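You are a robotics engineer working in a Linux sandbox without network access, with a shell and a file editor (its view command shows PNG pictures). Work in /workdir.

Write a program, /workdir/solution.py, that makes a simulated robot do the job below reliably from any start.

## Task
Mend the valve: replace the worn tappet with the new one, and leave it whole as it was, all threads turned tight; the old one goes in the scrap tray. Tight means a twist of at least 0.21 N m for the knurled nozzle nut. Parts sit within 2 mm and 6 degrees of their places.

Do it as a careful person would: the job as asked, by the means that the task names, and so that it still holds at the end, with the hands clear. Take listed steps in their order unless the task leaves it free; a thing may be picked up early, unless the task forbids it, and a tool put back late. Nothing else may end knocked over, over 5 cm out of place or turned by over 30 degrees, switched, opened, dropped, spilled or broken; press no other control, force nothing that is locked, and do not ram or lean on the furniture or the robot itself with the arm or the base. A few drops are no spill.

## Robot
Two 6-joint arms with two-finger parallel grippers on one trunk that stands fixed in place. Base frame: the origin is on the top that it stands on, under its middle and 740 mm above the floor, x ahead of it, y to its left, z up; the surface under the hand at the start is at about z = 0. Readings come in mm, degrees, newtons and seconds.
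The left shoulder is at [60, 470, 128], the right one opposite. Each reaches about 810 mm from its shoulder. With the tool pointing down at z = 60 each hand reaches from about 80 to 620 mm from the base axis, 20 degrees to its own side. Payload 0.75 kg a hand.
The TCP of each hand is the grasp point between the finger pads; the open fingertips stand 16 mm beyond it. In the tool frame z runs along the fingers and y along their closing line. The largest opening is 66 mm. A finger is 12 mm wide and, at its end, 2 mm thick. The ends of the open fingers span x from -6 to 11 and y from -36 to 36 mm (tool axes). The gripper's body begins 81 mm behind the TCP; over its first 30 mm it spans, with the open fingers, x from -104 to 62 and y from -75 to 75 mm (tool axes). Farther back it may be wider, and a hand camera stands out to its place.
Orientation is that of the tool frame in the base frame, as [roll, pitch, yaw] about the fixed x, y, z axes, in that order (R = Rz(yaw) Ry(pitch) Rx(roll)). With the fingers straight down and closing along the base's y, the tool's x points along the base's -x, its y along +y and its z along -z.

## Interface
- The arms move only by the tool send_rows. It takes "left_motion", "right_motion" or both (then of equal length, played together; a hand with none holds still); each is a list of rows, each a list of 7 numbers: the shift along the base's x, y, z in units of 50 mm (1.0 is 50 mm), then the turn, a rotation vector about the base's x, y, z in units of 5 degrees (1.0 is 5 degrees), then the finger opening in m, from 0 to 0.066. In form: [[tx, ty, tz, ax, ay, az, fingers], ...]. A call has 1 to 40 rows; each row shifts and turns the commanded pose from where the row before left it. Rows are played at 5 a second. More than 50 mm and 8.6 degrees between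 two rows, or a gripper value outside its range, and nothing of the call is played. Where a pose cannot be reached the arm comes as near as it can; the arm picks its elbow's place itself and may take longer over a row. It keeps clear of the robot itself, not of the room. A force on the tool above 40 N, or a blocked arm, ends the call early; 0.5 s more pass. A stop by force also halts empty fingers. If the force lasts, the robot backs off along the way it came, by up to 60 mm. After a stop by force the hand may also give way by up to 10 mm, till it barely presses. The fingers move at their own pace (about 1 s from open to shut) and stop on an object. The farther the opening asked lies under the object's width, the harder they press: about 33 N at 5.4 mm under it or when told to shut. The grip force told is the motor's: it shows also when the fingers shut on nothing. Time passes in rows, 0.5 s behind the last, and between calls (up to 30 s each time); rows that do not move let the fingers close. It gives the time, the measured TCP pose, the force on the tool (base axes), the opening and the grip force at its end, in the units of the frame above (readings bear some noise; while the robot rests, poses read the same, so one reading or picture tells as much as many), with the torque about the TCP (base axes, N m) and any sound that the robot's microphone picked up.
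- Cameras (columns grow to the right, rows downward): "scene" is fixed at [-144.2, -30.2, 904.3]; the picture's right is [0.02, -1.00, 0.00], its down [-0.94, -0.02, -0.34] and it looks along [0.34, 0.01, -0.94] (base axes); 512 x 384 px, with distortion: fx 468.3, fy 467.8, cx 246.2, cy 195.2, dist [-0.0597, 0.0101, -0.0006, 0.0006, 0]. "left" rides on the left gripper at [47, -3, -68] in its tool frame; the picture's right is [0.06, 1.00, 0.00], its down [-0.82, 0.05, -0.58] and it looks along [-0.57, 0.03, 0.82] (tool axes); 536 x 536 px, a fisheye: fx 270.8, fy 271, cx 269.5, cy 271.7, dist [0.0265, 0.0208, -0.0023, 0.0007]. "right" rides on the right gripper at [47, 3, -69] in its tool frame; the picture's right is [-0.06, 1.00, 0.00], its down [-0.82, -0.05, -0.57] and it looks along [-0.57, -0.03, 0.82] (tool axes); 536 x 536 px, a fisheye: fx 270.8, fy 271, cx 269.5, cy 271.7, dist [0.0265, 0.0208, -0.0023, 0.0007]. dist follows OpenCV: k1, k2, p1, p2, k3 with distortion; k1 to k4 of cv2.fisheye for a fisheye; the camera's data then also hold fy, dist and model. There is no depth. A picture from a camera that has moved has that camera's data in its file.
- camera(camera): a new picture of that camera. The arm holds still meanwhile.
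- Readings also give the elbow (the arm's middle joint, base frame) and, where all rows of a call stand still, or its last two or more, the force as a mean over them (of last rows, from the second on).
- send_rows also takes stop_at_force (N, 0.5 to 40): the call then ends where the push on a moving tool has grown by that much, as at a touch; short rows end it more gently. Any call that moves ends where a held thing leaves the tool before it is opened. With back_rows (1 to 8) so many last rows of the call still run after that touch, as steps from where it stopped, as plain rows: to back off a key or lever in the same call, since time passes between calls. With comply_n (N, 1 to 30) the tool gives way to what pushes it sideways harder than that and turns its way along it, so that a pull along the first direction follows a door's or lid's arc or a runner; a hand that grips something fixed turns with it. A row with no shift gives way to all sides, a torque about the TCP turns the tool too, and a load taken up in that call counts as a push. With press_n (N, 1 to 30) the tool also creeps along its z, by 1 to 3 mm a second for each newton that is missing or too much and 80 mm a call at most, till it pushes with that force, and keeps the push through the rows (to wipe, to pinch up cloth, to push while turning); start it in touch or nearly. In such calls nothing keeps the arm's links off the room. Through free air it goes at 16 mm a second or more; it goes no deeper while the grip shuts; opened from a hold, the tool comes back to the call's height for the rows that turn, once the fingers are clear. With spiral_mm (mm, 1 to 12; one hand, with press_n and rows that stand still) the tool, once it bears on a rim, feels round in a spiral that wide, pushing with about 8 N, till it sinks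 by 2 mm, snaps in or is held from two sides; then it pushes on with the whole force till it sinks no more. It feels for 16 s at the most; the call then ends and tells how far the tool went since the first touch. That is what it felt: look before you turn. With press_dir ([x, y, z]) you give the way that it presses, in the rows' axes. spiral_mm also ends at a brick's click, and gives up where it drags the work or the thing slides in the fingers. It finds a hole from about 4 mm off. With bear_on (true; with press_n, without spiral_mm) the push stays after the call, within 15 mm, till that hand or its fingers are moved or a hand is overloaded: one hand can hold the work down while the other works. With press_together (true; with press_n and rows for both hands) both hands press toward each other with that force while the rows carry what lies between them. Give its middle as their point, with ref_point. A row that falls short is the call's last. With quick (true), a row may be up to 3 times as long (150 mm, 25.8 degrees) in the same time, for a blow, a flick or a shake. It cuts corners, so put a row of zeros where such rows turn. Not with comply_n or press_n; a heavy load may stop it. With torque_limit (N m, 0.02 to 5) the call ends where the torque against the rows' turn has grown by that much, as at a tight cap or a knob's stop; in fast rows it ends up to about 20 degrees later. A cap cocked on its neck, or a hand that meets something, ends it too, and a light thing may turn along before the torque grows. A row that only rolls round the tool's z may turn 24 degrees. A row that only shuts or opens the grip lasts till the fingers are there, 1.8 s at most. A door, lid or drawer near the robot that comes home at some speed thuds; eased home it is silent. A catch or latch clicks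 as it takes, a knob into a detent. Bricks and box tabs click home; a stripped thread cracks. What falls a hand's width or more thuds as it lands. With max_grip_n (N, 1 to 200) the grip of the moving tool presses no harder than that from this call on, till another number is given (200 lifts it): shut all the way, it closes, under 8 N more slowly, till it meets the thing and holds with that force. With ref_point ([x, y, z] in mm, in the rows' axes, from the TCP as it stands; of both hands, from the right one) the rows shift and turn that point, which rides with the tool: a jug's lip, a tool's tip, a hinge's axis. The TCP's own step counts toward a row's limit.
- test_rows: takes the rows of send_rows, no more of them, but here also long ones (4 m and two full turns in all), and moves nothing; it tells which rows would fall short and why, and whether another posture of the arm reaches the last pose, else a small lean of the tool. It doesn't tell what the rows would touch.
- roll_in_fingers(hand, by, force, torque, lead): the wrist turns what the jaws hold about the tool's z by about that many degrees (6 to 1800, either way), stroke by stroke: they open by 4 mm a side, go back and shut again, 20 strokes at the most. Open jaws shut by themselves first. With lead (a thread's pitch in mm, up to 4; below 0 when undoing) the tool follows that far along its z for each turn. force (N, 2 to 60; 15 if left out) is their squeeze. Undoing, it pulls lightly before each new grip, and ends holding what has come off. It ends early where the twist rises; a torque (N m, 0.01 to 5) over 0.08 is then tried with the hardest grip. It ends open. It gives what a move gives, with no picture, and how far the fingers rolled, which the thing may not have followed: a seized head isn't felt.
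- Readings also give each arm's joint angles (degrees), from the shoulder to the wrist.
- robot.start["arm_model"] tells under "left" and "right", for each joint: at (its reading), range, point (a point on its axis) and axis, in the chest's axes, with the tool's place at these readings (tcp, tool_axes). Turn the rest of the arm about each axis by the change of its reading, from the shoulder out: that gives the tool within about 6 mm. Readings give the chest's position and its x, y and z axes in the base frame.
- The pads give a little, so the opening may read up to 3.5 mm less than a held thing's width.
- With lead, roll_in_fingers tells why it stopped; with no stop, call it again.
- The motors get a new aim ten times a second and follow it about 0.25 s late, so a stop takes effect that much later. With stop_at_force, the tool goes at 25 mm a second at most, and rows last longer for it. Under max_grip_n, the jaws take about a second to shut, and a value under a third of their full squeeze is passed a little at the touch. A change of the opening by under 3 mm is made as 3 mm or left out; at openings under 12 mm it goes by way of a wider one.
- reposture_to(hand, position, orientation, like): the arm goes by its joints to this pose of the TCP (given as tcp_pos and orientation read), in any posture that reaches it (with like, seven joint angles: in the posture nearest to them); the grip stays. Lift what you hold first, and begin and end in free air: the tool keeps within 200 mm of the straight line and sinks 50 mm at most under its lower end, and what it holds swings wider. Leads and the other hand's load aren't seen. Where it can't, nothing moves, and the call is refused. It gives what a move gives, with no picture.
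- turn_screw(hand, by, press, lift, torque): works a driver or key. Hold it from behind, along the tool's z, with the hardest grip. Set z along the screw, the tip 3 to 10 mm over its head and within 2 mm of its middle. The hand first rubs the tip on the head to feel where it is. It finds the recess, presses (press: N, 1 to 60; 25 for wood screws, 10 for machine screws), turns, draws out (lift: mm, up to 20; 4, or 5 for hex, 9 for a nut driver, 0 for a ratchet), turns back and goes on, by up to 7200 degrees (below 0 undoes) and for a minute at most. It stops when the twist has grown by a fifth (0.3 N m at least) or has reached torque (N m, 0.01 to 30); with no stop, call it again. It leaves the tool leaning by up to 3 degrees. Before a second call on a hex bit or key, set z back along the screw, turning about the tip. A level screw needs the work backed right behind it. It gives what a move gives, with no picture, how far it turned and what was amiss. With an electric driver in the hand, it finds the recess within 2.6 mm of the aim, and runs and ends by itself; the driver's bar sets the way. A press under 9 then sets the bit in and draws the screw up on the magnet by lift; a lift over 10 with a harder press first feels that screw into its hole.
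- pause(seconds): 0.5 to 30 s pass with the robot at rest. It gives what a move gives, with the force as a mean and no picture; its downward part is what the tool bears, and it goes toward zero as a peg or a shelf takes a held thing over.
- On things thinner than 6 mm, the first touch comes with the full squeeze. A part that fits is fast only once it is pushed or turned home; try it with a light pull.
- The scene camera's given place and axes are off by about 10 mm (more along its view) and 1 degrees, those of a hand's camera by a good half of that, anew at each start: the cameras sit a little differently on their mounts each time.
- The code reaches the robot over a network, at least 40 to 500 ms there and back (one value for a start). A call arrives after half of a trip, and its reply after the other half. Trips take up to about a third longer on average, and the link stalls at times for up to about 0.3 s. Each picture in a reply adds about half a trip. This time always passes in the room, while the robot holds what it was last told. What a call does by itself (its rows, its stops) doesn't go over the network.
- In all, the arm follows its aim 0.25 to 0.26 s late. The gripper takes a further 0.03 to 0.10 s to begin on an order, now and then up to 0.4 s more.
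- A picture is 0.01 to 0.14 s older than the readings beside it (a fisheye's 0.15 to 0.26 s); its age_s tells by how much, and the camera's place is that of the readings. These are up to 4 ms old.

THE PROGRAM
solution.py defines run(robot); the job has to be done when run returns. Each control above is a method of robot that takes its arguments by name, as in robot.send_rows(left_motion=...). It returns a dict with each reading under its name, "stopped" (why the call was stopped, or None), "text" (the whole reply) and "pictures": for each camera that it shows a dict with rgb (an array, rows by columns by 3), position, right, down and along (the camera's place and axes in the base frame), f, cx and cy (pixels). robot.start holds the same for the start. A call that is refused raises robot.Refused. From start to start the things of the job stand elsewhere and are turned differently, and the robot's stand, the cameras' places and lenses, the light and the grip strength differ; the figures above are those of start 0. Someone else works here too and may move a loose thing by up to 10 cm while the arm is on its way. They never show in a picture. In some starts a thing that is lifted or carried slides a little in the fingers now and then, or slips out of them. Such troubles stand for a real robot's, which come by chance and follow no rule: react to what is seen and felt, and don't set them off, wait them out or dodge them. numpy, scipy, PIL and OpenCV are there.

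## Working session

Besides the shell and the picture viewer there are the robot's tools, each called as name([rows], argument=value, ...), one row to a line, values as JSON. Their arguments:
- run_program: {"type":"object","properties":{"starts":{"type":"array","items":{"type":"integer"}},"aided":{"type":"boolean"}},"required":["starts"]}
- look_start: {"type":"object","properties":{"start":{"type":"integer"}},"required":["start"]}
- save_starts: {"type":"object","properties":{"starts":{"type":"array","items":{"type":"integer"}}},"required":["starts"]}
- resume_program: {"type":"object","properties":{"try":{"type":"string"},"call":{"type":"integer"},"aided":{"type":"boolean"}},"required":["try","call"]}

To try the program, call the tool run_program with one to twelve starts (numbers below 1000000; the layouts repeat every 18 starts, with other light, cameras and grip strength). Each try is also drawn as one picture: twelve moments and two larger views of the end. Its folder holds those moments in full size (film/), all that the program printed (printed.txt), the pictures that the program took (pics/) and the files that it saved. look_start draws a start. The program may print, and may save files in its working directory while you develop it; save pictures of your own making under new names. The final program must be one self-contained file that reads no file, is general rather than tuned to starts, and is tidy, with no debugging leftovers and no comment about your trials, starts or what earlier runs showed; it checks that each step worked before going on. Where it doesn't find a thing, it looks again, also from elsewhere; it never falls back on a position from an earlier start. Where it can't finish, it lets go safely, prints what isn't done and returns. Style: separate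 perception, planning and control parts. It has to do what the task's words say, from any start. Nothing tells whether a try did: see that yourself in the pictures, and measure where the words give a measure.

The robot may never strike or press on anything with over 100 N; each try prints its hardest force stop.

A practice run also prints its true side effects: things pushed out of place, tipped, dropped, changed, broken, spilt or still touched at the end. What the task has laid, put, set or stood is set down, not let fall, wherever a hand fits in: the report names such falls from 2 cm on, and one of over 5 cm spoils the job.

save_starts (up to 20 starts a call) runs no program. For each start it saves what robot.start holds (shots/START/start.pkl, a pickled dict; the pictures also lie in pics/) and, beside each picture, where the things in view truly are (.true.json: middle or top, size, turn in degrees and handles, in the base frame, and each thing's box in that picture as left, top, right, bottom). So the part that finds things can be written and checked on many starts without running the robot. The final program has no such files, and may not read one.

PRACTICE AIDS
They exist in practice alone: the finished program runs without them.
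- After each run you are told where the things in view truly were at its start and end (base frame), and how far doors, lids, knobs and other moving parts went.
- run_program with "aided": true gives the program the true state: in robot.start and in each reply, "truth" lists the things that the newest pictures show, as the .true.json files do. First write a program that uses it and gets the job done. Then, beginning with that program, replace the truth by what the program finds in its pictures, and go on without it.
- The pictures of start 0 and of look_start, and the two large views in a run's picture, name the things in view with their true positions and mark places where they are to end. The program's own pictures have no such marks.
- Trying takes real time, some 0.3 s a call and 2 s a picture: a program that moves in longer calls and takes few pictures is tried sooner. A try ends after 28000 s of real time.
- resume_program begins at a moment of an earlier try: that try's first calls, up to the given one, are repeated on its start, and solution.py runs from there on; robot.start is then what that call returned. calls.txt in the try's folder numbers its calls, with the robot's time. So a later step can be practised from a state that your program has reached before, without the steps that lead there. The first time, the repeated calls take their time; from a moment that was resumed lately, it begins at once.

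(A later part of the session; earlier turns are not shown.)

View /workdir/view/a.png

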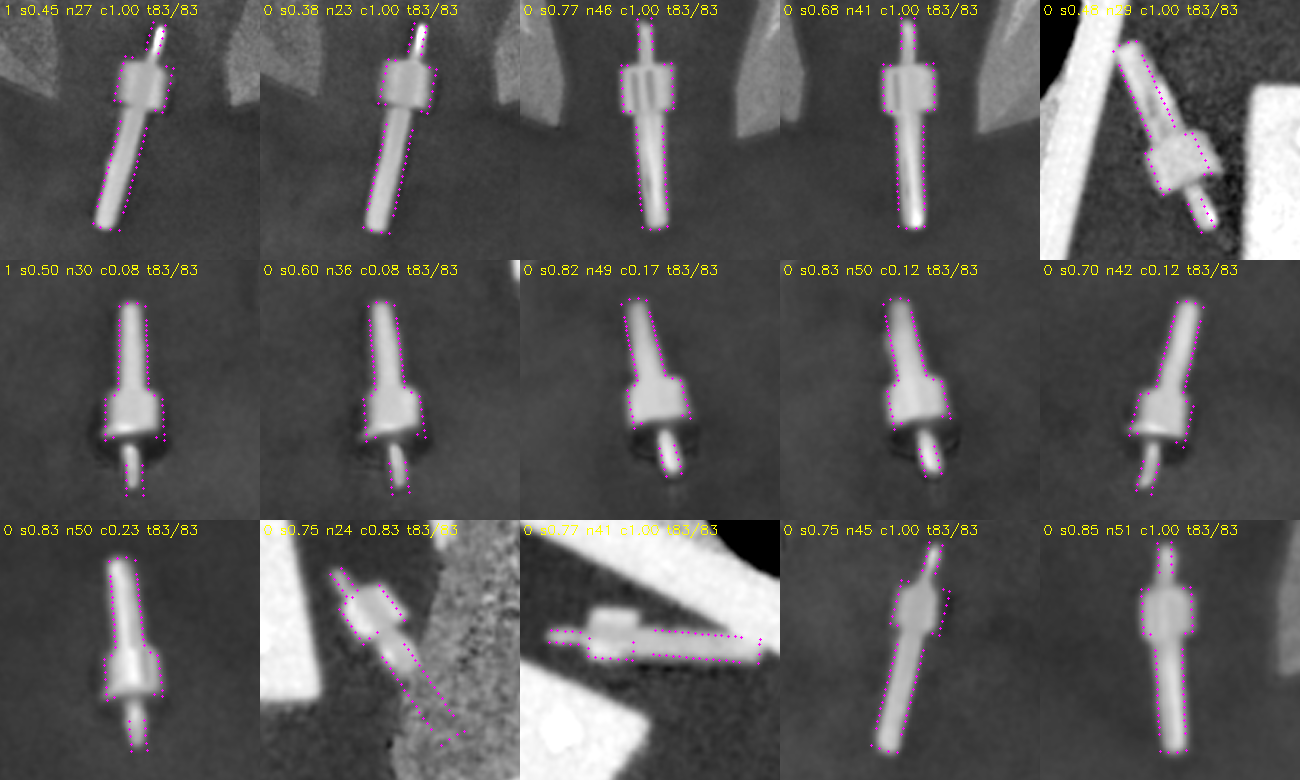

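```bash
cd /workdir && wc -l src/* && cat dev/mk.sh && cat src/a_head.py src/b_perception.py
```

```text
  215 src/a_head.py
  382 src/b_perception.py
  212 src/c_finders.py
   90 src/d_arm_model.py
  171 src/e_planning.py
  244 src/f_control.py
  497 src/g_job.py
 1811 total
cd /workdir; cat src/[a-z]_*.py "$@" > solution.py; python3 -c "import ast;ast.parse(open('solution.py').read())"; wc -l solution.py
"""Replace the worn tappet of the jet valve.

Nut off, cap off, worn tappet into the scrap tray, new tappet in, cap on, nut tight.
Lengths are in mm and angles in degrees. The file has five parts: geometry,
perception, planning, control and the job itself.
"""
import itertools
from contextlib import suppress
from dataclasses import dataclass

import cv2
import numpy as np
from scipy.linalg import block_diag
from scipy.ndimage import map_coordinates, maximum_filter
from scipy.optimize import least_squares
from scipy.spatial.transform import Rotation


class Failure(Exception):
    """A step did not work."""


class Setback(Failure):
    """A step did not work, but it may be tried again."""


# ======================================================================== Geometry

UP = np.array([0.0, 0.0, 1.0])


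def turn(vector):
    """Rotation matrix of a rotation vector."""
    return cv2.Rodrigues(np.radians(np.asarray(vector, float)))[0]


def turn_vector(matrix):
    return Rotation.from_matrix(matrix).as_rotvec(degrees=True)


def unit(vector):
    return vector / np.linalg.norm(vector, axis=-1, keepdims=True)


def heading(azimuth):
    """Level unit vector(s) toward an azimuth."""
    a = np.radians(azimuth)
    return np.stack([np.cos(a), np.sin(a), 0 * a], -1)


def azimuth_of(vector):
    return np.degrees(np.arctan2(vector[1], vector[0]))


def swing(a, b):
    """The least rotation that takes direction a to direction b."""
    axis = np.cross(a, b)
    size = np.linalg.norm(axis)
    return turn(axis / max(size, 1e-9) * np.degrees(np.arctan2(size, np.dot(a, b))))


def pointing(azimuth, lean=0.0):
    """Tool orientation: fingers down, camera looking toward the azimuth, fingers leaning that way."""
    return tilted(azimuth, 180 - lean)


def tilted(azimuth, tilt):
    """The orientation of a part whose top has tilted toward the azimuth."""
    return turn(azimuth * UP) @ turn([0, tilt, 0])


def grid(*axes):
    return np.stack(np.meshgrid(*axes, indexing="ij"), -1).reshape(-1, len(axes))


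def span(reach, step):
    return np.arange(-reach, reach + step / 2, step)


class Pose:
    """A place p and an orientation R."""

    def __init__(self, p=(0, 0, 0), R=np.eye(3)):
        self.p, self.R = np.array(p, float), np.array(R, float)

    @classmethod
    def of_reading(cls, place, angles):
        return cls(place, Rotation.from_euler("xyz", angles, degrees=True).as_matrix())

    def __matmul__(self, other):
        if isinstance(other, Pose):
            return Pose(self.p + self.R @ other.p, self.R @ other.R)
        return self.p + np.asarray(other, float) @ self.R.T

    def inverse(self):
        return Pose(-self.p @ self.R, self.R.T)

    def shifted(self, shift):
        return Pose(self.p + shift, self.R)

    def nudged(self, change):
        """Shifted by change[:3] and turned about its own place by change[3:]."""
        return Pose(self.p + change[:3], turn(change[3:]) @ self.R)

    def change_from(self, other):
        return np.r_[self.p - other.p, turn_vector(self.R @ other.R.T)]

    def steps_to(self, goal, shift, angle):
        """Poses along the straight way to the goal, at most this shift and this angle apart."""
        change = goal.change_from(self)
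        count = int(max(np.linalg.norm(change[:3]) / shift, np.linalg.norm(change[3:]) / angle)) + 1
        return [self.nudged(change * k / count) for k in range(1, count + 1)]

    @property
    def axis(self):
        return self.R[:, 2]

    @property
    def tilt(self):
        return np.degrees(np.arccos(np.clip(self.axis[2], -1, 1)))


@dataclass
class Box:
    """A box about its pose, with half its size along each axis, grown all round by a rounding."""
    pose: Pose
    half: np.ndarray
    rounding: float = 0.0

    @classmethod
    def between(cls, frame, low, high):
        return cls(frame @ Pose(np.add(low, high) / 2), np.subtract(high, low) / 2)

    @classmethod
    def around(cls, points, height):
        """The standing box around these points, with x along its longer side."""
        middle, size, angle = cv2.minAreaRect(points[:, :2].astype(np.float32))
        yaw = angle + 90 * (size[1] > size[0])
        return cls(Pose((*middle, height / 2), turn(yaw * UP)), np.array([max(size), min(size), height]) / 2)

    def distance(self, points):
        beyond = np.abs(self.pose.inverse() @ points) - self.half
        return np.linalg.norm(np.maximum(beyond, 0), axis=-1) + np.minimum(beyond.max(-1), 0) - self.rounding


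@dataclass(frozen=True)
class Part:
    """A turned part. Its frame stands at the middle of its lower end, z along its axis."""
    name: str
    sections: tuple  # coaxial cylinders: (radius, from z, to z)
    colour: tuple    # (picture channel, from, to); its edges show in the first of these channels
    grip: tuple      # where its middle is held, in the tool frame
    seat: float      # height of its lower end in the whole valve
    steady: float    # the tilt from which it still comes to stand by itself
    lying: tuple     # the tilts at which it lies

    @property
    def channel(self):
        return self.colour[0][0]

    @property
    def widest(self):
        return max(self.sections)

    @property
    def radius(self):
        return self.widest[0]

    @property
    def length(self):
        return self.sections[-1][2]

    @property
    def middle(self):
        """The middle of its widest section."""
        return np.mean(self.widest[1:]) * UP

    @property
    def opening(self):
        return 2 * self.radius + 15

    def box(self, pose):
        return Box.between(pose, (-self.radius, -self.radius, 0), (self.radius, self.radius, self.length))

    def surface(self):
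        rim = heading(np.arange(0, 360, 20))
        return np.concatenate([radius * rim + z * UP for radius, *ends in self.sections for z in ends])

    def resting(self, place, R):
        """Its pose with this orientation, its middle over the place and its lowest point level with it."""
        return Pose(place - np.r_[(R @ self.middle)[:2], (self.surface() @ R[2]).min()], R)


TAPPET_SECTIONS = ((4.0, 0, 28), (7.4, 28, 38), (2.0, 38, 48))
CAP_SECTIONS = ((10.4, 0, 14), (5.25, 14, 20.8), (4.2, 20.8, 24), (2.3, 24, 30))
RUST = (("warm", 0.22, 0.7), ("brass", 0.2, 0.43), ("red", 0.18, 0.35))
NUT = Part("nut", ((16.4, 0, 28),), (("blue", 0.15, 9),), (0, 0, 9), 84, 33, (90,))
CAP = Part("cap", CAP_SECTIONS, (("brass", 0.43, 9),), (2, 0, 13.5), 94, 32, (90, 121))
WORN = Part("worn tappet", TAPPET_SECTIONS, RUST, (2, 0, 15.5), 66, 2, (83,))
NEW = Part("new tappet", TAPPET_SECTIONS, (("warm", 0.045, 0.18),), (2, 0, 13), 66, 2, (83,))
NECK_TOP, COLLAR_TOP, SKIRT_TOP = 94.0, 104.0, 108.0
THREAD_PITCH, THREAD_LENGTH = 1.5, 6.3
TRAY_FLOOR, TRAY_RIM, TRAY_HALF = 4.0, 22.0, (60, 45)
BLOCK_TOP, BLOCK_HALF = 34.0, (46, 24.5)
LEAFLET_LEAN, LEAFLET_HALF = 25.0, (20, 300, 150)

# The valve body in its fixture, as boxes (low corner, high corner) about the valve's axis.
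PLATE = ((-42.5, -66, 0), (42.5, 66, 10.3))
FIXTURE_BOXES = (
    ((-18.5, -18.5, 10), (18.5, 18.5, 81)),
    ((-22, -34, 10), (22, -18, 49)),
    ((-22, 18, 10), (22, 34, 49)),
    ((17, -6, 58), (38, 6, 74)),
    ((-6, -41, 22), (6, 41, 36)),
)


# ====================================================================== Perception

LEAST_CONTRAST = {"blue": 0.08, "warm": 0.025, "plate": 0.025, "gold": 0.06, "brass": 0.15, "yellow": 0.1, "dark": 0.08}
# Pixels by which a colour's edge shows outside its place.
EDGE_BLEED = {"plate": -1.2, "yellow": 0.85, "gold": 0.7, "blue": 0.15}
# The nut's and the cap's outlines within their chamfers, as cylinders.
NUT_OUTLINE, CAP_OUTLINE = (16.4, 1.1, 28.5), (10.4, 2.0, 14.0)
BORE_BRIGHTNESS = 0.22  # of the table's; the valve's empty bore is darker
# Corners of a finger in the tool frame, y counted from its pad.
FINGER = np.array([[-2.2, 0, 16], [7.6, 0, 16], [-25.5, 6.4, -48.5], [7.6, 2, 16],
                   [18.8, 26.7, -40.5], [-19.8, 7.85, -62.5], [-19.8, 7.85, -68.5]])


def sample(image, uv):
    return map_coordinates(image, [uv[..., 1], uv[..., 0]], order=1, mode="nearest")


def camera_pose(data):
    """The camera's pose as the readings have it."""
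    axes = np.transpose([data["right"], data["down"], data["along"]])
    return Pose(data["position"], Rotation.from_matrix(axes).as_matrix())


def table_colour(rgb, expected=None):
    """The table's colour: the dominant hue in the picture's near half, or the one near the expected."""
    pixels = rgb[20:300:3, 60:480:3].reshape(-1, 3).astype(float)
    pixels = pixels[(pixels.sum(1) > 120) & (pixels.max(1) < 250)]
    hues = pixels / pixels.sum(1, keepdims=True)
    hue = np.median(hues, 0) if expected is None else expected / expected.sum()
    colour = expected
    for width in (0.025, 0.015, 0.01):
        near = np.linalg.norm(hues - hue, axis=1) < width
        if near.sum() > 200:
            hue, colour = hues[near].mean(0), pixels[near].mean(0)
    return np.median(pixels, 0) if colour is None else colour


class Picture:
    """A hand camera's picture, with its colours taken relative to the table's."""

    def __init__(self, data, gap, expected_table=None):
        self.data, self.gap = data, gap
        self.table = table_colour(data["rgb"], expected_table)
        smooth = cv2.GaussianBlur(data["rgb"].astype(np.float32), (0, 0), 0.7)
        r, g, b = cv2.split(smooth / self.table.astype(np.float32))
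        self.channels = {
            "dark": -(r + g + b) / 3,
            "blue": b - r,
            "gold": r - b,
            "yellow": (r + g) / 2 - b,
            "warm": (r - b) / (r + b + 0.2),  # free of shadows; steel and white read about 0.1
            "brass": (g - b) / (g + b + 0.2) * 2,
            "red": (r - g) / (r + g + 0.2),
        }
        self.channels["plate"] = self.channels["warm"]
        rows, columns = np.indices(r.shape)
        self.outside = np.hypot(columns - data["cx"], rows - data["cy"]) > 1.09 * data["f"]
        self.outside[:5] = self.outside[-5:] = self.outside[:, :5] = self.outside[:, -5:] = True
        self.blind = self.outside
        self.camera = None  # the camera's pose in the base frame, as far as it is known

    def project(self, points, camera):
        local = (points - camera.p) @ camera.R
        off_axis = np.maximum(np.hypot(local[..., 0], local[..., 1]), 1e-9)
        angle = np.arctan2(off_axis, local[..., 2])
        scale = angle * np.polyval([*self.data["dist"][3::-1], 1], np.minimum(angle, 1.3) ** 2) / off_axis
        focal = [self.data["f"], self.data["fy"]]
        return [self.data["cx"], self.data["cy"]] + focal * local[..., :2] * scale[..., None]

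    def shows(self, uv, mask=None):
        mask = self.blind if mask is None else mask
        index = np.clip(np.round(uv).astype(int), 0, np.array(mask.shape[::-1]) - 1)
        return ~mask[index[..., 1], index[..., 0]]

    def coloured(self, part, uv):
        """Which of these pixels have the part's colour."""
        values = [(low, sample(self.channels[channel], uv), high) for channel, low, high in part.colour]
        return np.all([(low < value) & (value < high) for low, value, high in values], axis=0)

    def blank_out(self, outlines):
        """Mark what lies within these closed outlines, in pixels, as not to be looked at."""
        mask = np.zeros(self.blind.shape, np.uint8)
        for outline in outlines:
            cv2.fillPoly(mask, [np.round(outline).astype(np.int32)], 1)
        self.blind = self.blind | (cv2.dilate(mask, np.ones((7, 7), np.uint8)) > 0)

    def blank_out_part(self, part, held, mount):
        self.blank_out([cv2.convexHull(self.project(held @ part.surface(), mount).astype(np.float32))])

    def blank_out_fingers(self, mount):
        outlines = []
        for side in (1, -1):
            c = (FINGER + [0, self.gap / 2, 0]) * [1, side, 1]
            corners = [c[6] + [0, 0, -30], c[2], c[0], c[1], c[3], c[4] + [8, 0, 0],
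                       c[4] + [8, side * 40, 0], c[4] + [-10, side * 60, -50]]
            outlines.append(np.concatenate([np.linspace(a, b, 8) for a, b in zip(corners, corners[1:])]))
        self.blank_out(self.project(outline, mount) for outline in outlines)


# ------------------------------------------------------------------ model edges

@dataclass
class Edges:
    """Points on a model's edges; the channel's value falls when crossing one outward."""
    points: np.ndarray
    tangents: np.ndarray
    outward: np.ndarray
    channels: np.ndarray

    def __add__(self, other):
        return Edges(*(np.concatenate(pair) for pair in zip(vars(self).values(), vars(other).values())))

    def __getitem__(self, keep):
        return Edges(*(field[keep] for field in vars(self).values()))


def joined(pieces):
    return sum(pieces[1:], pieces[0])


def line_edge(a, b, outward, count, channel, ends=(0.06, 0.94)):
    a, b = np.array(a, float), np.array(b, float)
    points = a + np.linspace(*ends, count)[:, None] * (b - a)
    return Edges(points, np.tile(unit(b - a), (count, 1)), np.tile(np.array(outward, float), (count, 1)),
                 np.full(count, channel))


def arc_edge(radius, z, angles, count, channel, axial=0):
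    a = np.linspace(*angles, count)
    return Edges(radius * heading(a) + z * UP, heading(a + 90), heading(a) + axial * UP, np.full(count, channel))


def cylinder_edges(section, eye, channel, spacing=2.1):
    """The outline of a cylinder about the z axis, as the eye sees it."""
    radius, low, high = section
    facing = azimuth_of(eye)
    half = np.degrees(np.arccos(min(radius / np.hypot(*eye[:2]), 1)))
    near, far = (facing - 0.9 * half, facing + 0.9 * half), (facing + half, facing + 360 - half)
    pieces = []
    for z, end in ((low, -1), (high, 1)):
        angles = far if end * (eye[2] - z) > 0 else near
        count = int(np.radians(angles[1] - angles[0]) * radius / spacing)
        pieces.append(arc_edge(radius, z, angles, count, channel, end))
    for out in heading(facing + np.array([half, -half])) if half > 0 else ():
        pieces.append(line_edge(radius * out + low * UP, radius * out + high * UP, out,
                                int(0.7 * (high - low) / spacing), channel, (0.15, 0.85)))
    return joined(pieces)


def sheen_edges(section, eye, channel):
    """The outline of the band in which a lying steel cylinder, with its -x side up, mirrors the room."""
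    radius, low, high = section
    angles = 180 + azimuth_of(-eye) / 2 + np.array([-48, 48])
    pieces = [arc_edge(radius, z, angles, int(radius), channel, 9 * end) for z, end in ((low, -1), (high, 1))]
    for point, out in zip(radius * heading(angles), heading(angles + [-90, 90])):
        pieces.append(line_edge(point + low * UP, point + high * UP, out, (high - low) // 2, channel, (0.15, 0.85)))
    return joined(pieces)


def hidden(points, eye, boxes=(), cylinders=()):
    """Which points lie behind one of the boxes or cylinders about the z axis."""
    ray = eye - points
    ray = np.where(np.abs(ray) < 1e-6, 1e-6, ray)
    spans = [np.sort([(low - points) / ray, (high - points) / ray], axis=0) for low, high in np.array(boxes)]
    for radius, low, high in cylinders:
        a, b = (ray[:, :2] ** 2).sum(1), (points * ray)[:, :2].sum(1)
        root = np.sqrt(np.maximum(b * b - a * ((points[:, :2] ** 2).sum(1) - radius ** 2), 0))
        level = np.sort([(low - points[:, 2]) / ray[:, 2], (high - points[:, 2]) / ray[:, 2]], axis=0)
        spans.append(np.stack([[(-b - root) / a, (-b + root) / a], level], -1))
    result = np.zeros(len(points), bool)
    for enter, leave in spans:
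        result |= (enter.max(1) < leave.min(1)) & (leave.min(1) > 0) & (enter.max(1) < 1)
    return result


def finger_edges(picture, eye):
    pieces = []
    for side in (1, -1):
        c = (FINGER + [0, picture.gap / 2, 0]) * [1, side, 1]
        pieces += [line_edge(c[0], c[1], [0, -side, 0.3], 4, "dark", (0.2, 0.8)),
                   line_edge(c[2], c[0], [-0.3, -side, 0], 16, "dark", (0.08, 0.97)),
                   line_edge(c[3], c[4], [1, 0, 1], 12, "dark", (0.05, 0.7)),
                   line_edge(c[5], c[6], [-0.3, -side, 0], 4, "dark", (0, 1))]
    return joined(pieces)


def fixture_edges(eye, nut_on):
    """Edges of the plate, its label, the jaws, the valve body and, if it is screwed home, the nut."""
    plate_x, plate_y, foot_y, top = 42.5, 65.8, 64.5, 10.2
    label_x, label_y = {1: -28.0, -1: -38.7}, 34.2
    body, body_z, jaw_y, jaw_z = 17.8, 80.4, 19.5, 48.5
    pieces = []
    for s in (1, -1):
        beside = s * eye[0] > plate_x
        x, y, z = (plate_x, foot_y, 0) if beside else (plate_x, plate_y, top)
        pieces.append(line_edge([s * x, -y, z], [s * x, y, z], [s, 0, -3 * beside], 20, "plate"))
        beside = s * eye[1] > plate_y
        x, y, z = (plate_x, foot_y, 0) if beside else (plate_x, plate_y, top)
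        pieces.append(line_edge([-x, s * y, z], [x, s * y, z], [0, s, -3 * beside], 14, "plate"))
        pieces.append(line_edge([label_x[s], -label_y, top], [label_x[s], label_y, top], [s, 0, 0], 12, "yellow"))
        pieces.append(line_edge([label_x[1], s * label_y, top], [label_x[-1], s * label_y, top], [0, s, 0], 3,
                                "yellow", (0.25, 0.75)))
        if s * eye[0] < body:
            pieces.append(line_edge([s * body, -body, body_z], [s * body, body, body_z], [s, 0, 0], 8, "dark"))
        if s * eye[1] < body:
            pieces.append(line_edge([-body, s * body, body_z], [body, s * body, body_z], [0, s, 0], 8, "dark"))
        if s * eye[1] > jaw_y + 5:
            pieces.append(line_edge([-14, s * jaw_y, jaw_z], [14, s * jaw_y, jaw_z], [0, s, 0], 6, "dark"))
        for t in (1, -1):
            if (s * eye[0] > body) != (t * eye[1] > body):
                pieces.append(line_edge([s * body, t * body, 50], [s * body, t * body, body_z], [s, t, 0], 5, "dark"))
    if nut_on:
        pieces.append(cylinder_edges(np.add(NUT_OUTLINE, (0, NUT.seat, NUT.seat)), eye, "blue"))
    edges = joined(pieces)
    toward_eye = edges.points + 3 * unit(eye - edges.points) + 1.5 * unit(edges.outward)
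    stack = [(NUT.radius, NUT.seat, 112), (6, 112, 124)] if nut_on else [(12, 81, SKIRT_TOP), (6, SKIRT_TOP, 122)]
    return edges[~hidden(toward_eye, eye, FIXTURE_BOXES, stack)]


def visible(edges, eye, sections):
    """Those edges just outside which none of the sections shows."""
    return edges[~hidden(2 * (edges.points + 1.2 * unit(edges.outward)) - eye, eye, (), sections)]


def outline_edges(part, eye):
    """The outline of a part, as it shows when it lies."""
    if part is NEW:
        stem, collar, pin = (sheen_edges(section, eye, part.channel) for section in part.sections)
        return stem[stem.points[:, 2] < 24] + collar[np.abs(collar.points[:, 1]) > 3.5] + pin[pin.points[:, 2] > 41]
    if part is NUT:
        return cylinder_edges(NUT_OUTLINE, eye, part.channel, 1.5)
    edges = joined([cylinder_edges(section, eye, part.channel, 1.5) for section in part.sections[:2]])
    return visible(edges, eye, part.sections)


def part_edges(part, eye):
    """The edges by which a part is known from above. The new tappet's sides mirror the table and don't count."""
    if part is NEW:
        edges = visible(arc_edge(part.radius, part.widest[2], (0, 350), 36, part.channel), eye, part.sections[2:])
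    elif part is CAP:
        edges = visible(cylinder_edges(CAP_OUTLINE, eye, "gold", 1.3), eye, part.sections[1:])
    else:
        edges = outline_edges(part, eye)

    def near_arc(radius, z, half, count, channel, inward):
        arc = arc_edge(radius, z, azimuth_of(eye) + np.array([-half, half]), count, channel)
        arc.outward[:] = UP - arc.outward if inward else arc.outward
        return arc

    if part is CAP and eye[2] > part.length:  # where the brass meets the steel tip, and the shoulder's rim
        edges += near_arc(5.25, 21.0, 65, 12, "brass", True) + near_arc(part.radius, 13.2, 65, 10, "gold", False)
    if part is NUT and eye[2] > part.length:  # the hole in its top
        edges += near_arc(6.2, 28.3, 75, 16, part.channel, True)
    return edges


# ------------------------------------------------------------------ fitting

@dataclass
class Fit:
    change: np.ndarray      # from the guess to what was found
    covariance: np.ndarray
    matched: int            # edge points found where the model has them
    support: float          # their share of those that should show

    @property
    def sound(self):
        return self.matched > 60 and self.support > 0.55


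def image_edges(picture, camera, edges):
    """Where the edges fall in the picture, and their outward normals there."""
    uv = picture.project(edges.points, camera)
    along = unit(picture.project(edges.points + 0.05 * edges.tangents, camera) - uv + 1e-12)
    normals = np.stack([-along[:, 1], along[:, 0]], -1)
    out = picture.project(edges.points + 0.05 * edges.outward, camera) - uv
    return uv, normals * np.sign((out * normals).sum(1))[:, None]


def strongest_fall(image, uv, normals, reach):
    """Along each normal, the offset of the image's strongest fall within reach, and its size."""
    offsets = span(reach + 2, 0.5)
    across = np.stack([-normals[:, 1], normals[:, 0]], -1)[:, None]
    line = uv[:, None] + offsets[None, :, None] * normals[:, None]
    profile = sum(sample(image, line + k * across) for k in (-1, 0, 1)) / 3
    fall, offsets = profile[:, :-4] - profile[:, 4:], offsets[2:-2]
    weight = np.exp(-0.5 * (offsets / reach) ** 2) * (np.abs(offsets) <= reach)
    k, i = np.arange(len(uv)), np.clip(np.argmax(fall * weight, 1), 2, len(offsets) - 3)
    for _ in range(2):
        i = np.clip(i - 1 + np.argmax([fall[k, i - 1], fall[k, i], fall[k, i + 1]], 0), 2, len(offsets) - 3)
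    a, b, c = fall[k, i - 2], fall[k, i], fall[k, i + 2]
    peak = offsets[i] + np.clip(0.5 * (a - c) / np.minimum(a - 2 * b + c, -1e-9), -1, 1)
    return peak, np.where((b >= a) & (b >= c), b, 0)


def best_shift(picture, camera, edges, shifts, width=2.5):
    """The shift of the model at which its edges show best, and how well (0 to 1)."""
    _, normals = image_edges(picture, camera, edges)
    uv = picture.project(edges.points + shifts[:, None], camera)
    score = np.zeros(uv.shape[:2])
    for name in set(edges.channels):
        mine, image = edges.channels == name, picture.channels[name]
        step = width * normals[mine]
        fall = sample(image, uv[:, mine] - step) - sample(image, uv[:, mine] + step)
        score[:, mine] = np.clip(fall / (3 * LEAST_CONTRAST[name]), -0.3, 1)
    total = (score * picture.shows(uv)).sum(1) / max(len(normals), 1)
    return shifts[total.argmax()], total.max()


def match_edges(picture, camera, edges, reach):
    """The model points that were found, the places where they were, the normals, and how many should show."""
    uv, normals = image_edges(picture, camera, edges)
    shown = picture.shows(uv)
    found = np.zeros(len(uv), bool)
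    for name in set(edges.channels):
        mine = edges.channels == name
        offset, fall = strongest_fall(picture.channels[name], uv[mine], normals[mine], reach)
        uv[mine] += (offset - EDGE_BLEED.get(name, 0))[:, None] * normals[mine]
        found[mine] = fall > LEAST_CONTRAST[name]
    found &= shown
    return edges.points[found], uv[found], normals[found], shown.sum()


def fit_edges(pictures, cameras, model, spread, start=np.zeros(6), reaches=(6, 4, 3, 2, 2)):
    """Fit six numbers, of which cameras(change) gives each camera's pose in the model's frame."""
    change, prior = np.array(start, float), np.diag(1 / np.square(spread))

    def misses(change):
        return np.concatenate([((picture.project(points, camera) - uv) * normals).sum(1) for
                               picture, camera, (points, uv, normals, _) in zip(pictures, cameras(change), matches)])

    for reach in reaches:
        matches = [match_edges(picture, camera, model(picture, camera.p), reach)
                   for picture, camera in zip(pictures, cameras(change))]
        scale = max(0.4, reach / 4)
        for _ in range(3):
            miss = misses(change)
            slope = np.stack([(misses(change + 0.01 * step) - miss) / 0.01 for step in np.eye(6)], 1)
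            weighted = slope.T / (4 * (scale ** 2 + miss ** 2))
            information = weighted @ slope + prior
            change -= np.linalg.solve(information, weighted @ miss + prior @ change)
    matched = int((np.abs(misses(change)) < 1).sum())
    return Fit(change, np.linalg.inv(information), matched, matched / max(sum(m[3] for m in matches), 1))


def fit_mount(pictures, nominal):
    """The camera's true pose on the hand, from the fingers' edges at different openings."""
    shift, _ = best_shift(pictures[0], nominal, finger_edges(pictures[0], None)[::2],
                          grid(span(14, 1), span(12, 1), span(14, 2)))
    fit = fit_edges(pictures, lambda change: [nominal.nudged(change)] * len(pictures), finger_edges,
                    (5, 5, 5, 0.5, 0.5, 0.5), np.r_[-shift, 0, 0, 0])
    return nominal.nudged(fit.change) if fit.support > 0.6 else None


def fit_tool(picture, tool, mount, fixture, nut_on, doubt):
    """The tool's true pose near a guess that is good to about doubt, from the look of the fixture."""
    def cameras(change):
        return [fixture.inverse() @ tool.nudged(change) @ mount]

    camera, = cameras(np.zeros(6))
    shift, _ = best_shift(picture, camera, fixture_edges(camera.p, nut_on),
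                          grid(span(doubt, 1.5), span(doubt, 1.5), [0]))
    return fit_edges([picture], cameras, lambda _, eye: fixture_edges(eye, nut_on), (20, 20, 8, 3, 3, 4),
                     np.r_[-fixture.R @ shift, 0, 0, 0], (8, 6, 4, 3, 2, 2) if doubt > 6 else (4, 3, 2, 2))


def fit_part(part, guess, picture, camera, spread, search=None, model=part_edges):
    """A part's pose near a guess, and the fit. It is first sought at the search shifts."""
    middle = Pose(part.middle)

    def moved(change):
        return (guess @ middle).nudged(change) @ middle.inverse()

    start = np.zeros(6)
    if search is not None:
        seen_from = guess.inverse() @ camera
        start[:3] = guess.R @ best_shift(picture, seen_from, model(part, seen_from.p), search @ guess.R)[0]
    fit = fit_edges([picture], lambda change: [moved(change).inverse() @ camera],
                    lambda _, eye: model(part, eye), spread, start, (5, 3, 2, 2))
    return moved(fit.change), fit
```

```bash
cd /workdir && cat src/c_finders.py
```

```text
# ------------------------------------------------------------------ finding things

class TopView:
    """A picture redrawn as the map of a level plane."""

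    def __init__(self, picture, z, centre=(160, 0), reach=(220, 420), step=2.0):
        self.picture, self.step = picture, step
        xs, ys = (middle + span(half, step) for middle, half in zip(centre, reach))
        self.points = grid(xs, ys, [z]).reshape(len(xs), len(ys), 3)
        self.uv = picture.project(self.points, picture.camera)
        self.shown = picture.shows(self.uv)

    def __getitem__(self, channel):
        return sample(self.picture.channels[channel], self.uv)

    def disc(self, radius):
        size = 2 * int(round(radius / self.step)) + 1
        return cv2.getStructuringElement(cv2.MORPH_ELLIPSE, (size, size))

    def blobs(self, mask, radius, gaps=0):
        """The mask's patches that hold a disc of this radius, as points, the largest first."""
        mask = cv2.morphologyEx((mask & self.shown).astype(np.uint8), cv2.MORPH_CLOSE, self.disc(gaps))
        count, labels = cv2.connectedComponents(cv2.morphologyEx(mask, cv2.MORPH_OPEN, self.disc(radius)))
        return sorted((self.points[labels == k] for k in range(1, count)), key=len, reverse=True)

    def bare(self):
        """Where the bare table shows."""
        return self.shown & (np.abs(self["warm"]) < 0.045) & (self["red"] < 0.05) & (self["dark"] < -0.3)

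    def coloured(self, part):
        return self.shown & self.picture.coloured(part, self.uv)

    def pale(self):
        """Where paper, white plastic or bright steel shows."""
        return self.shown & (self["warm"] > 0.06) & (self["red"] < 0.2) & (self["dark"] < -0.5)


def find_fixture(picture, tool, mount):
    """The tool's pose in the fixture's frame, and the fit; sought under every blue thing of the nut's size."""
    picture.camera = tool @ mount
    view = TopView(picture, NUT.seat + NUT.length)
    guesses = []
    for blob in view.blobs(view["blue"] > 0.3, 8, 8)[:8]:
        for yaw in range(0, 360, 8):
            fixture = Pose(blob.mean(0) * [1, 1, 0], turn(yaw * UP))
            camera = fixture.inverse() @ picture.camera
            shift, score = best_shift(picture, camera, fixture_edges(camera.p, True)[::2],
                                      grid(span(18, 3), span(18, 3), [0]), 3.5)
            guesses.append((score, fixture @ Pose(shift)))
    guesses.sort(key=lambda guess: -guess[0])
    fixtures = [fixture @ Pose(R=turn(half * UP)) for _, fixture in guesses[:4] for half in (0, 180)]
    fits = [(fixture, fit_tool(picture, tool, mount, fixture, True, 9)) for fixture in fixtures]
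    fits = [(fixture.inverse() @ tool.nudged(fit.change), fit) for fixture, fit in fits if fit.sound]
    return max(fits, key=lambda found: found[1].matched, default=None)


def find_box(pictures, half, height, coloured):
    """The standing box of this size and colour, from the picture that shows it best."""
    boxes = []
    for picture in pictures:
        view = TopView(picture, height)
        boxes += [Box.around(blob, height) for blob in view.blobs(coloured(view), 10, 8)]
    box = min(boxes, key=lambda box: np.abs(box.half[:2] - half).sum(), default=None)
    return box if box and np.abs(box.half[:2] - half).max() < 7 else None


def find_tray(pictures):
    return find_box(pictures, TRAY_HALF, TRAY_RIM, lambda view: view["red"] > 0.25)


def find_block(pictures):
    """The white block that spare tappets come in."""
    return find_box(pictures, BLOCK_HALF, BLOCK_TOP, TopView.pale)


def find_leaflet(pictures):
    """The standing leaflet, from the line where its paper meets the table."""
    feet = []
    for picture in pictures:
        view = TopView(picture, 0, (330, 0), (220, 420))
        paper = cv2.morphologyEx(view.pale().astype(np.uint8), cv2.MORPH_OPEN, view.disc(6)) > 0
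        bare = view.bare()
        feet.append(view.points[4:-6][bare[:-10] & paper[4:-6] & ~paper[3:-7] & paper[10:]])
    feet = np.concatenate(feet)
    best = feet[:0]
    for yaw in span(30, 1):
        depth = feet @ heading(yaw)
        for line in np.arange(110, 500, 2):
            near = np.abs(depth - line) < 4
            if near.sum() > len(best):
                best, facing = feet[near], yaw
    if len(best) < 90:
        return None
    foot = Pose(best.mean(0), turn(facing * UP) @ turn([0, LEAFLET_LEAN, 0]))
    return Box(foot @ Pose((20, 0, LEAFLET_HALF[2])), np.array(LEAFLET_HALF))


def likely_spots(part, picture):
    """Where the part may be: spots of its colour and size amid bare table, the clearest first."""
    radius, _, top = part.widest
    view = TopView(picture, top, (100, 0), (250, 400), 1.0)
    disc = view.disc(0.8 * radius).astype(np.float32)
    inside = cv2.filter2D(view.coloured(part).astype(np.float32), -1, disc / disc.sum())
    ring = np.round((1.25 * radius + 2) * heading(np.arange(0, 360, 15))[:, :2]).astype(int)
    bare = view.bare()
    around = np.mean([np.roll(bare, shift, (0, 1)) for shift in ring], axis=0)
    score = cv2.GaussianBlur(inside * around * (inside > 0.45), (0, 0), 1.5)
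    peaks = (score > 0.27) & (score == maximum_filter(score, int(2 * radius)))
    return view.points[peaks][np.argsort(-score[peaks])]


def colour_share(part, pose, picture, camera):
    """How much of the part has its colour, where it shows: of its widest section's top or, from the side, its axis."""
    radius, _, top = part.widest
    points = np.concatenate([share * radius * heading(np.arange(0, 360, 15)) + top * UP for share in (0.65, 0.8)])
    if unit(pose.inverse() @ camera.p)[2] < 0.5:
        points = np.outer(np.linspace(0.15, 0.9, 24), top * UP)
    uv = picture.project(pose @ points, camera)
    shown = uv[picture.shows(uv)]
    return picture.coloured(part, shown).sum() / max(len(shown), 12)


def shows_part(part, pose, fit, picture, camera, support=0.4):
    """Whether the picture bears out a fit."""
    return fit.matched >= 10 and fit.support > support and colour_share(part, pose, picture, camera) > 0.5


def fit_upright(part, picture, place, reach=4):
    return fit_part(part, Pose(place), picture, picture.camera, (6, 6, 0.7, 0.3, 0.3, 0.1),
                    grid(span(reach, 1), span(reach, 1), [0]))


def fit_lying(part, picture, place):
    guesses = []
    for azimuth, tilt in itertools.product(range(0, 360, 12), part.lying):
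        guess = part.resting(place, tilted(azimuth, tilt))
        camera = guess.inverse() @ picture.camera
        shifts = grid(span(10, 2), span(10, 2), [0]) @ guess.R
        shift, score = best_shift(picture, camera, outline_edges(part, camera.p), shifts)
        guesses.append((score, guess @ Pose(shift)))
    fits = [fit_part(part, guess, picture, picture.camera, (6, 6, 0.7, 0.5, 0.5, 10), model=outline_edges)
            for _, guess in sorted(guesses, key=lambda guess: -guess[0])[:6]]
    return max(fits, key=lambda found: found[1].support)


def nut_is_reversed(pose, picture, expected):
    """Whether the nut's ends are the other way round than in the pose. Its lower end has the wider hole."""
    facing = unit(pose.inverse() @ picture.camera.p - NUT.middle)[2]
    if abs(facing) < 0.42:
        return expected is not None and pose.axis @ expected.axis < 0
    rings = [pose @ (radius * heading(np.arange(0, 360, 15)) + (facing > 0) * NUT.length * UP) for radius in (8.7, 13.7)]
    inner, outer = (np.median(sample(picture.channels["blue"], picture.project(ring, picture.camera))) for ring in rings)
    return (inner < 0.8 * outer) == (facing > 0)


def find_on_table(part, picture, spot, expected=None):
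    """The pose of the part if it stands or lies on the table, in the line of sight through the spot; else None."""
    eye = picture.camera.p
    upright, lying = ((eye + (spot - eye) * (z - eye[2]) / (spot - eye)[2]) * [1, 1, 0]
                      for z in (part.middle[2], part.radius))
    pose, fit = fit_upright(part, picture, upright, 4 if expected else 7)
    if fit.support < 0.7:
        pose, fit = max((pose, fit), fit_lying(part, picture, lying),
                        key=lambda found: found[1].support - 0.06 * (found[0].tilt > 45))
    as_expected = expected and np.linalg.norm(pose @ part.middle - expected @ part.middle) < 4
    if not shows_part(part, pose, fit, picture, picture.camera, 0.7 if part is NEW and not as_expected else 0.4):
        return None
    R = tilted(azimuth_of(pose.axis), pose.tilt) if pose.tilt > 45 else np.eye(3)
    if part is NUT and nut_is_reversed(pose, picture, expected):
        R = R @ turn([180, 0, 0])
    return part.resting(pose @ part.middle * [1, 1, 0], R)


def find_in_hand(part, picture, mount, grasped):
    """The pose of a held part in the tool frame: as it was grasped, unless it has clearly slid or swung."""
    best, best_fit = fit_part(part, grasped, picture, mount, (2, 0.4, 0.8, 0.4, 1.5, 0.1),
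                              grid(span(4, 1), [0], [0]))
    if best_fit.support < 0.8 and part is not NEW:
        needed = 1.25 * best_fit.matched + 4
        for swung in span(24, 12):
            guess = Pose(R=turn([0, swung, 0])) @ grasped
            pose, fit = fit_part(part, guess, picture, mount, (6, 0.4, 10, 0.4, 6, 0.1),
                                 grid(span(8, 1), [0], np.arange(-2, 18, 1.5)))
            if fit.matched > needed and shows_part(part, pose, fit, picture, mount, 0.6):
                best, best_fit, needed = pose, fit, fit.matched
    return best if shows_part(part, best, best_fit, picture, mount) else None


def find_on_valve(part, picture, seat):
    """The pose of the part if it is on the valve, else None. The new tappet is known by the bore that it hides."""
    if part is NEW:
        bore = (seat * [1, 1, 0] + NECK_TOP * UP) + grid(span(1.5, 0.5), span(1.5, 0.5), [0])
        brightness = -sample(picture.channels["dark"], picture.project(bore, picture.camera))
        return Pose(seat) if np.median(brightness) > BORE_BRIGHTNESS else None
    pose, fit = fit_part(part, Pose(seat), picture, picture.camera, (0.3, 0.3, 20, 0.5, 0.5, 0.1),
                         grid([0], [0], np.arange(-2, 26)))
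    return pose if shows_part(part, pose, fit, picture, picture.camera) else None


def shows_bare(picture, place, radius):
    """Whether the picture shows nothing but table, where it shows anything, within a square about this place."""
    view = TopView(picture, place[2], place[:2], (radius, radius), 2.0)
    return view.bare().sum() > 0.95 * view.shown.sum() + 1


def shows_in_tray(part, picture, tray):
    """Whether a patch of the part's colour shows within the tray."""
    view = TopView(picture, TRAY_FLOOR + 4, tray.pose.p[:2], (80, 80), 1.0)
    inside = np.all(np.abs(tray.pose.inverse() @ view.points)[..., :2] < np.subtract(TRAY_HALF, 2), axis=-1)
    return sum(map(len, view.blobs(inside & view.coloured(part), 2, 1))) > 80
```

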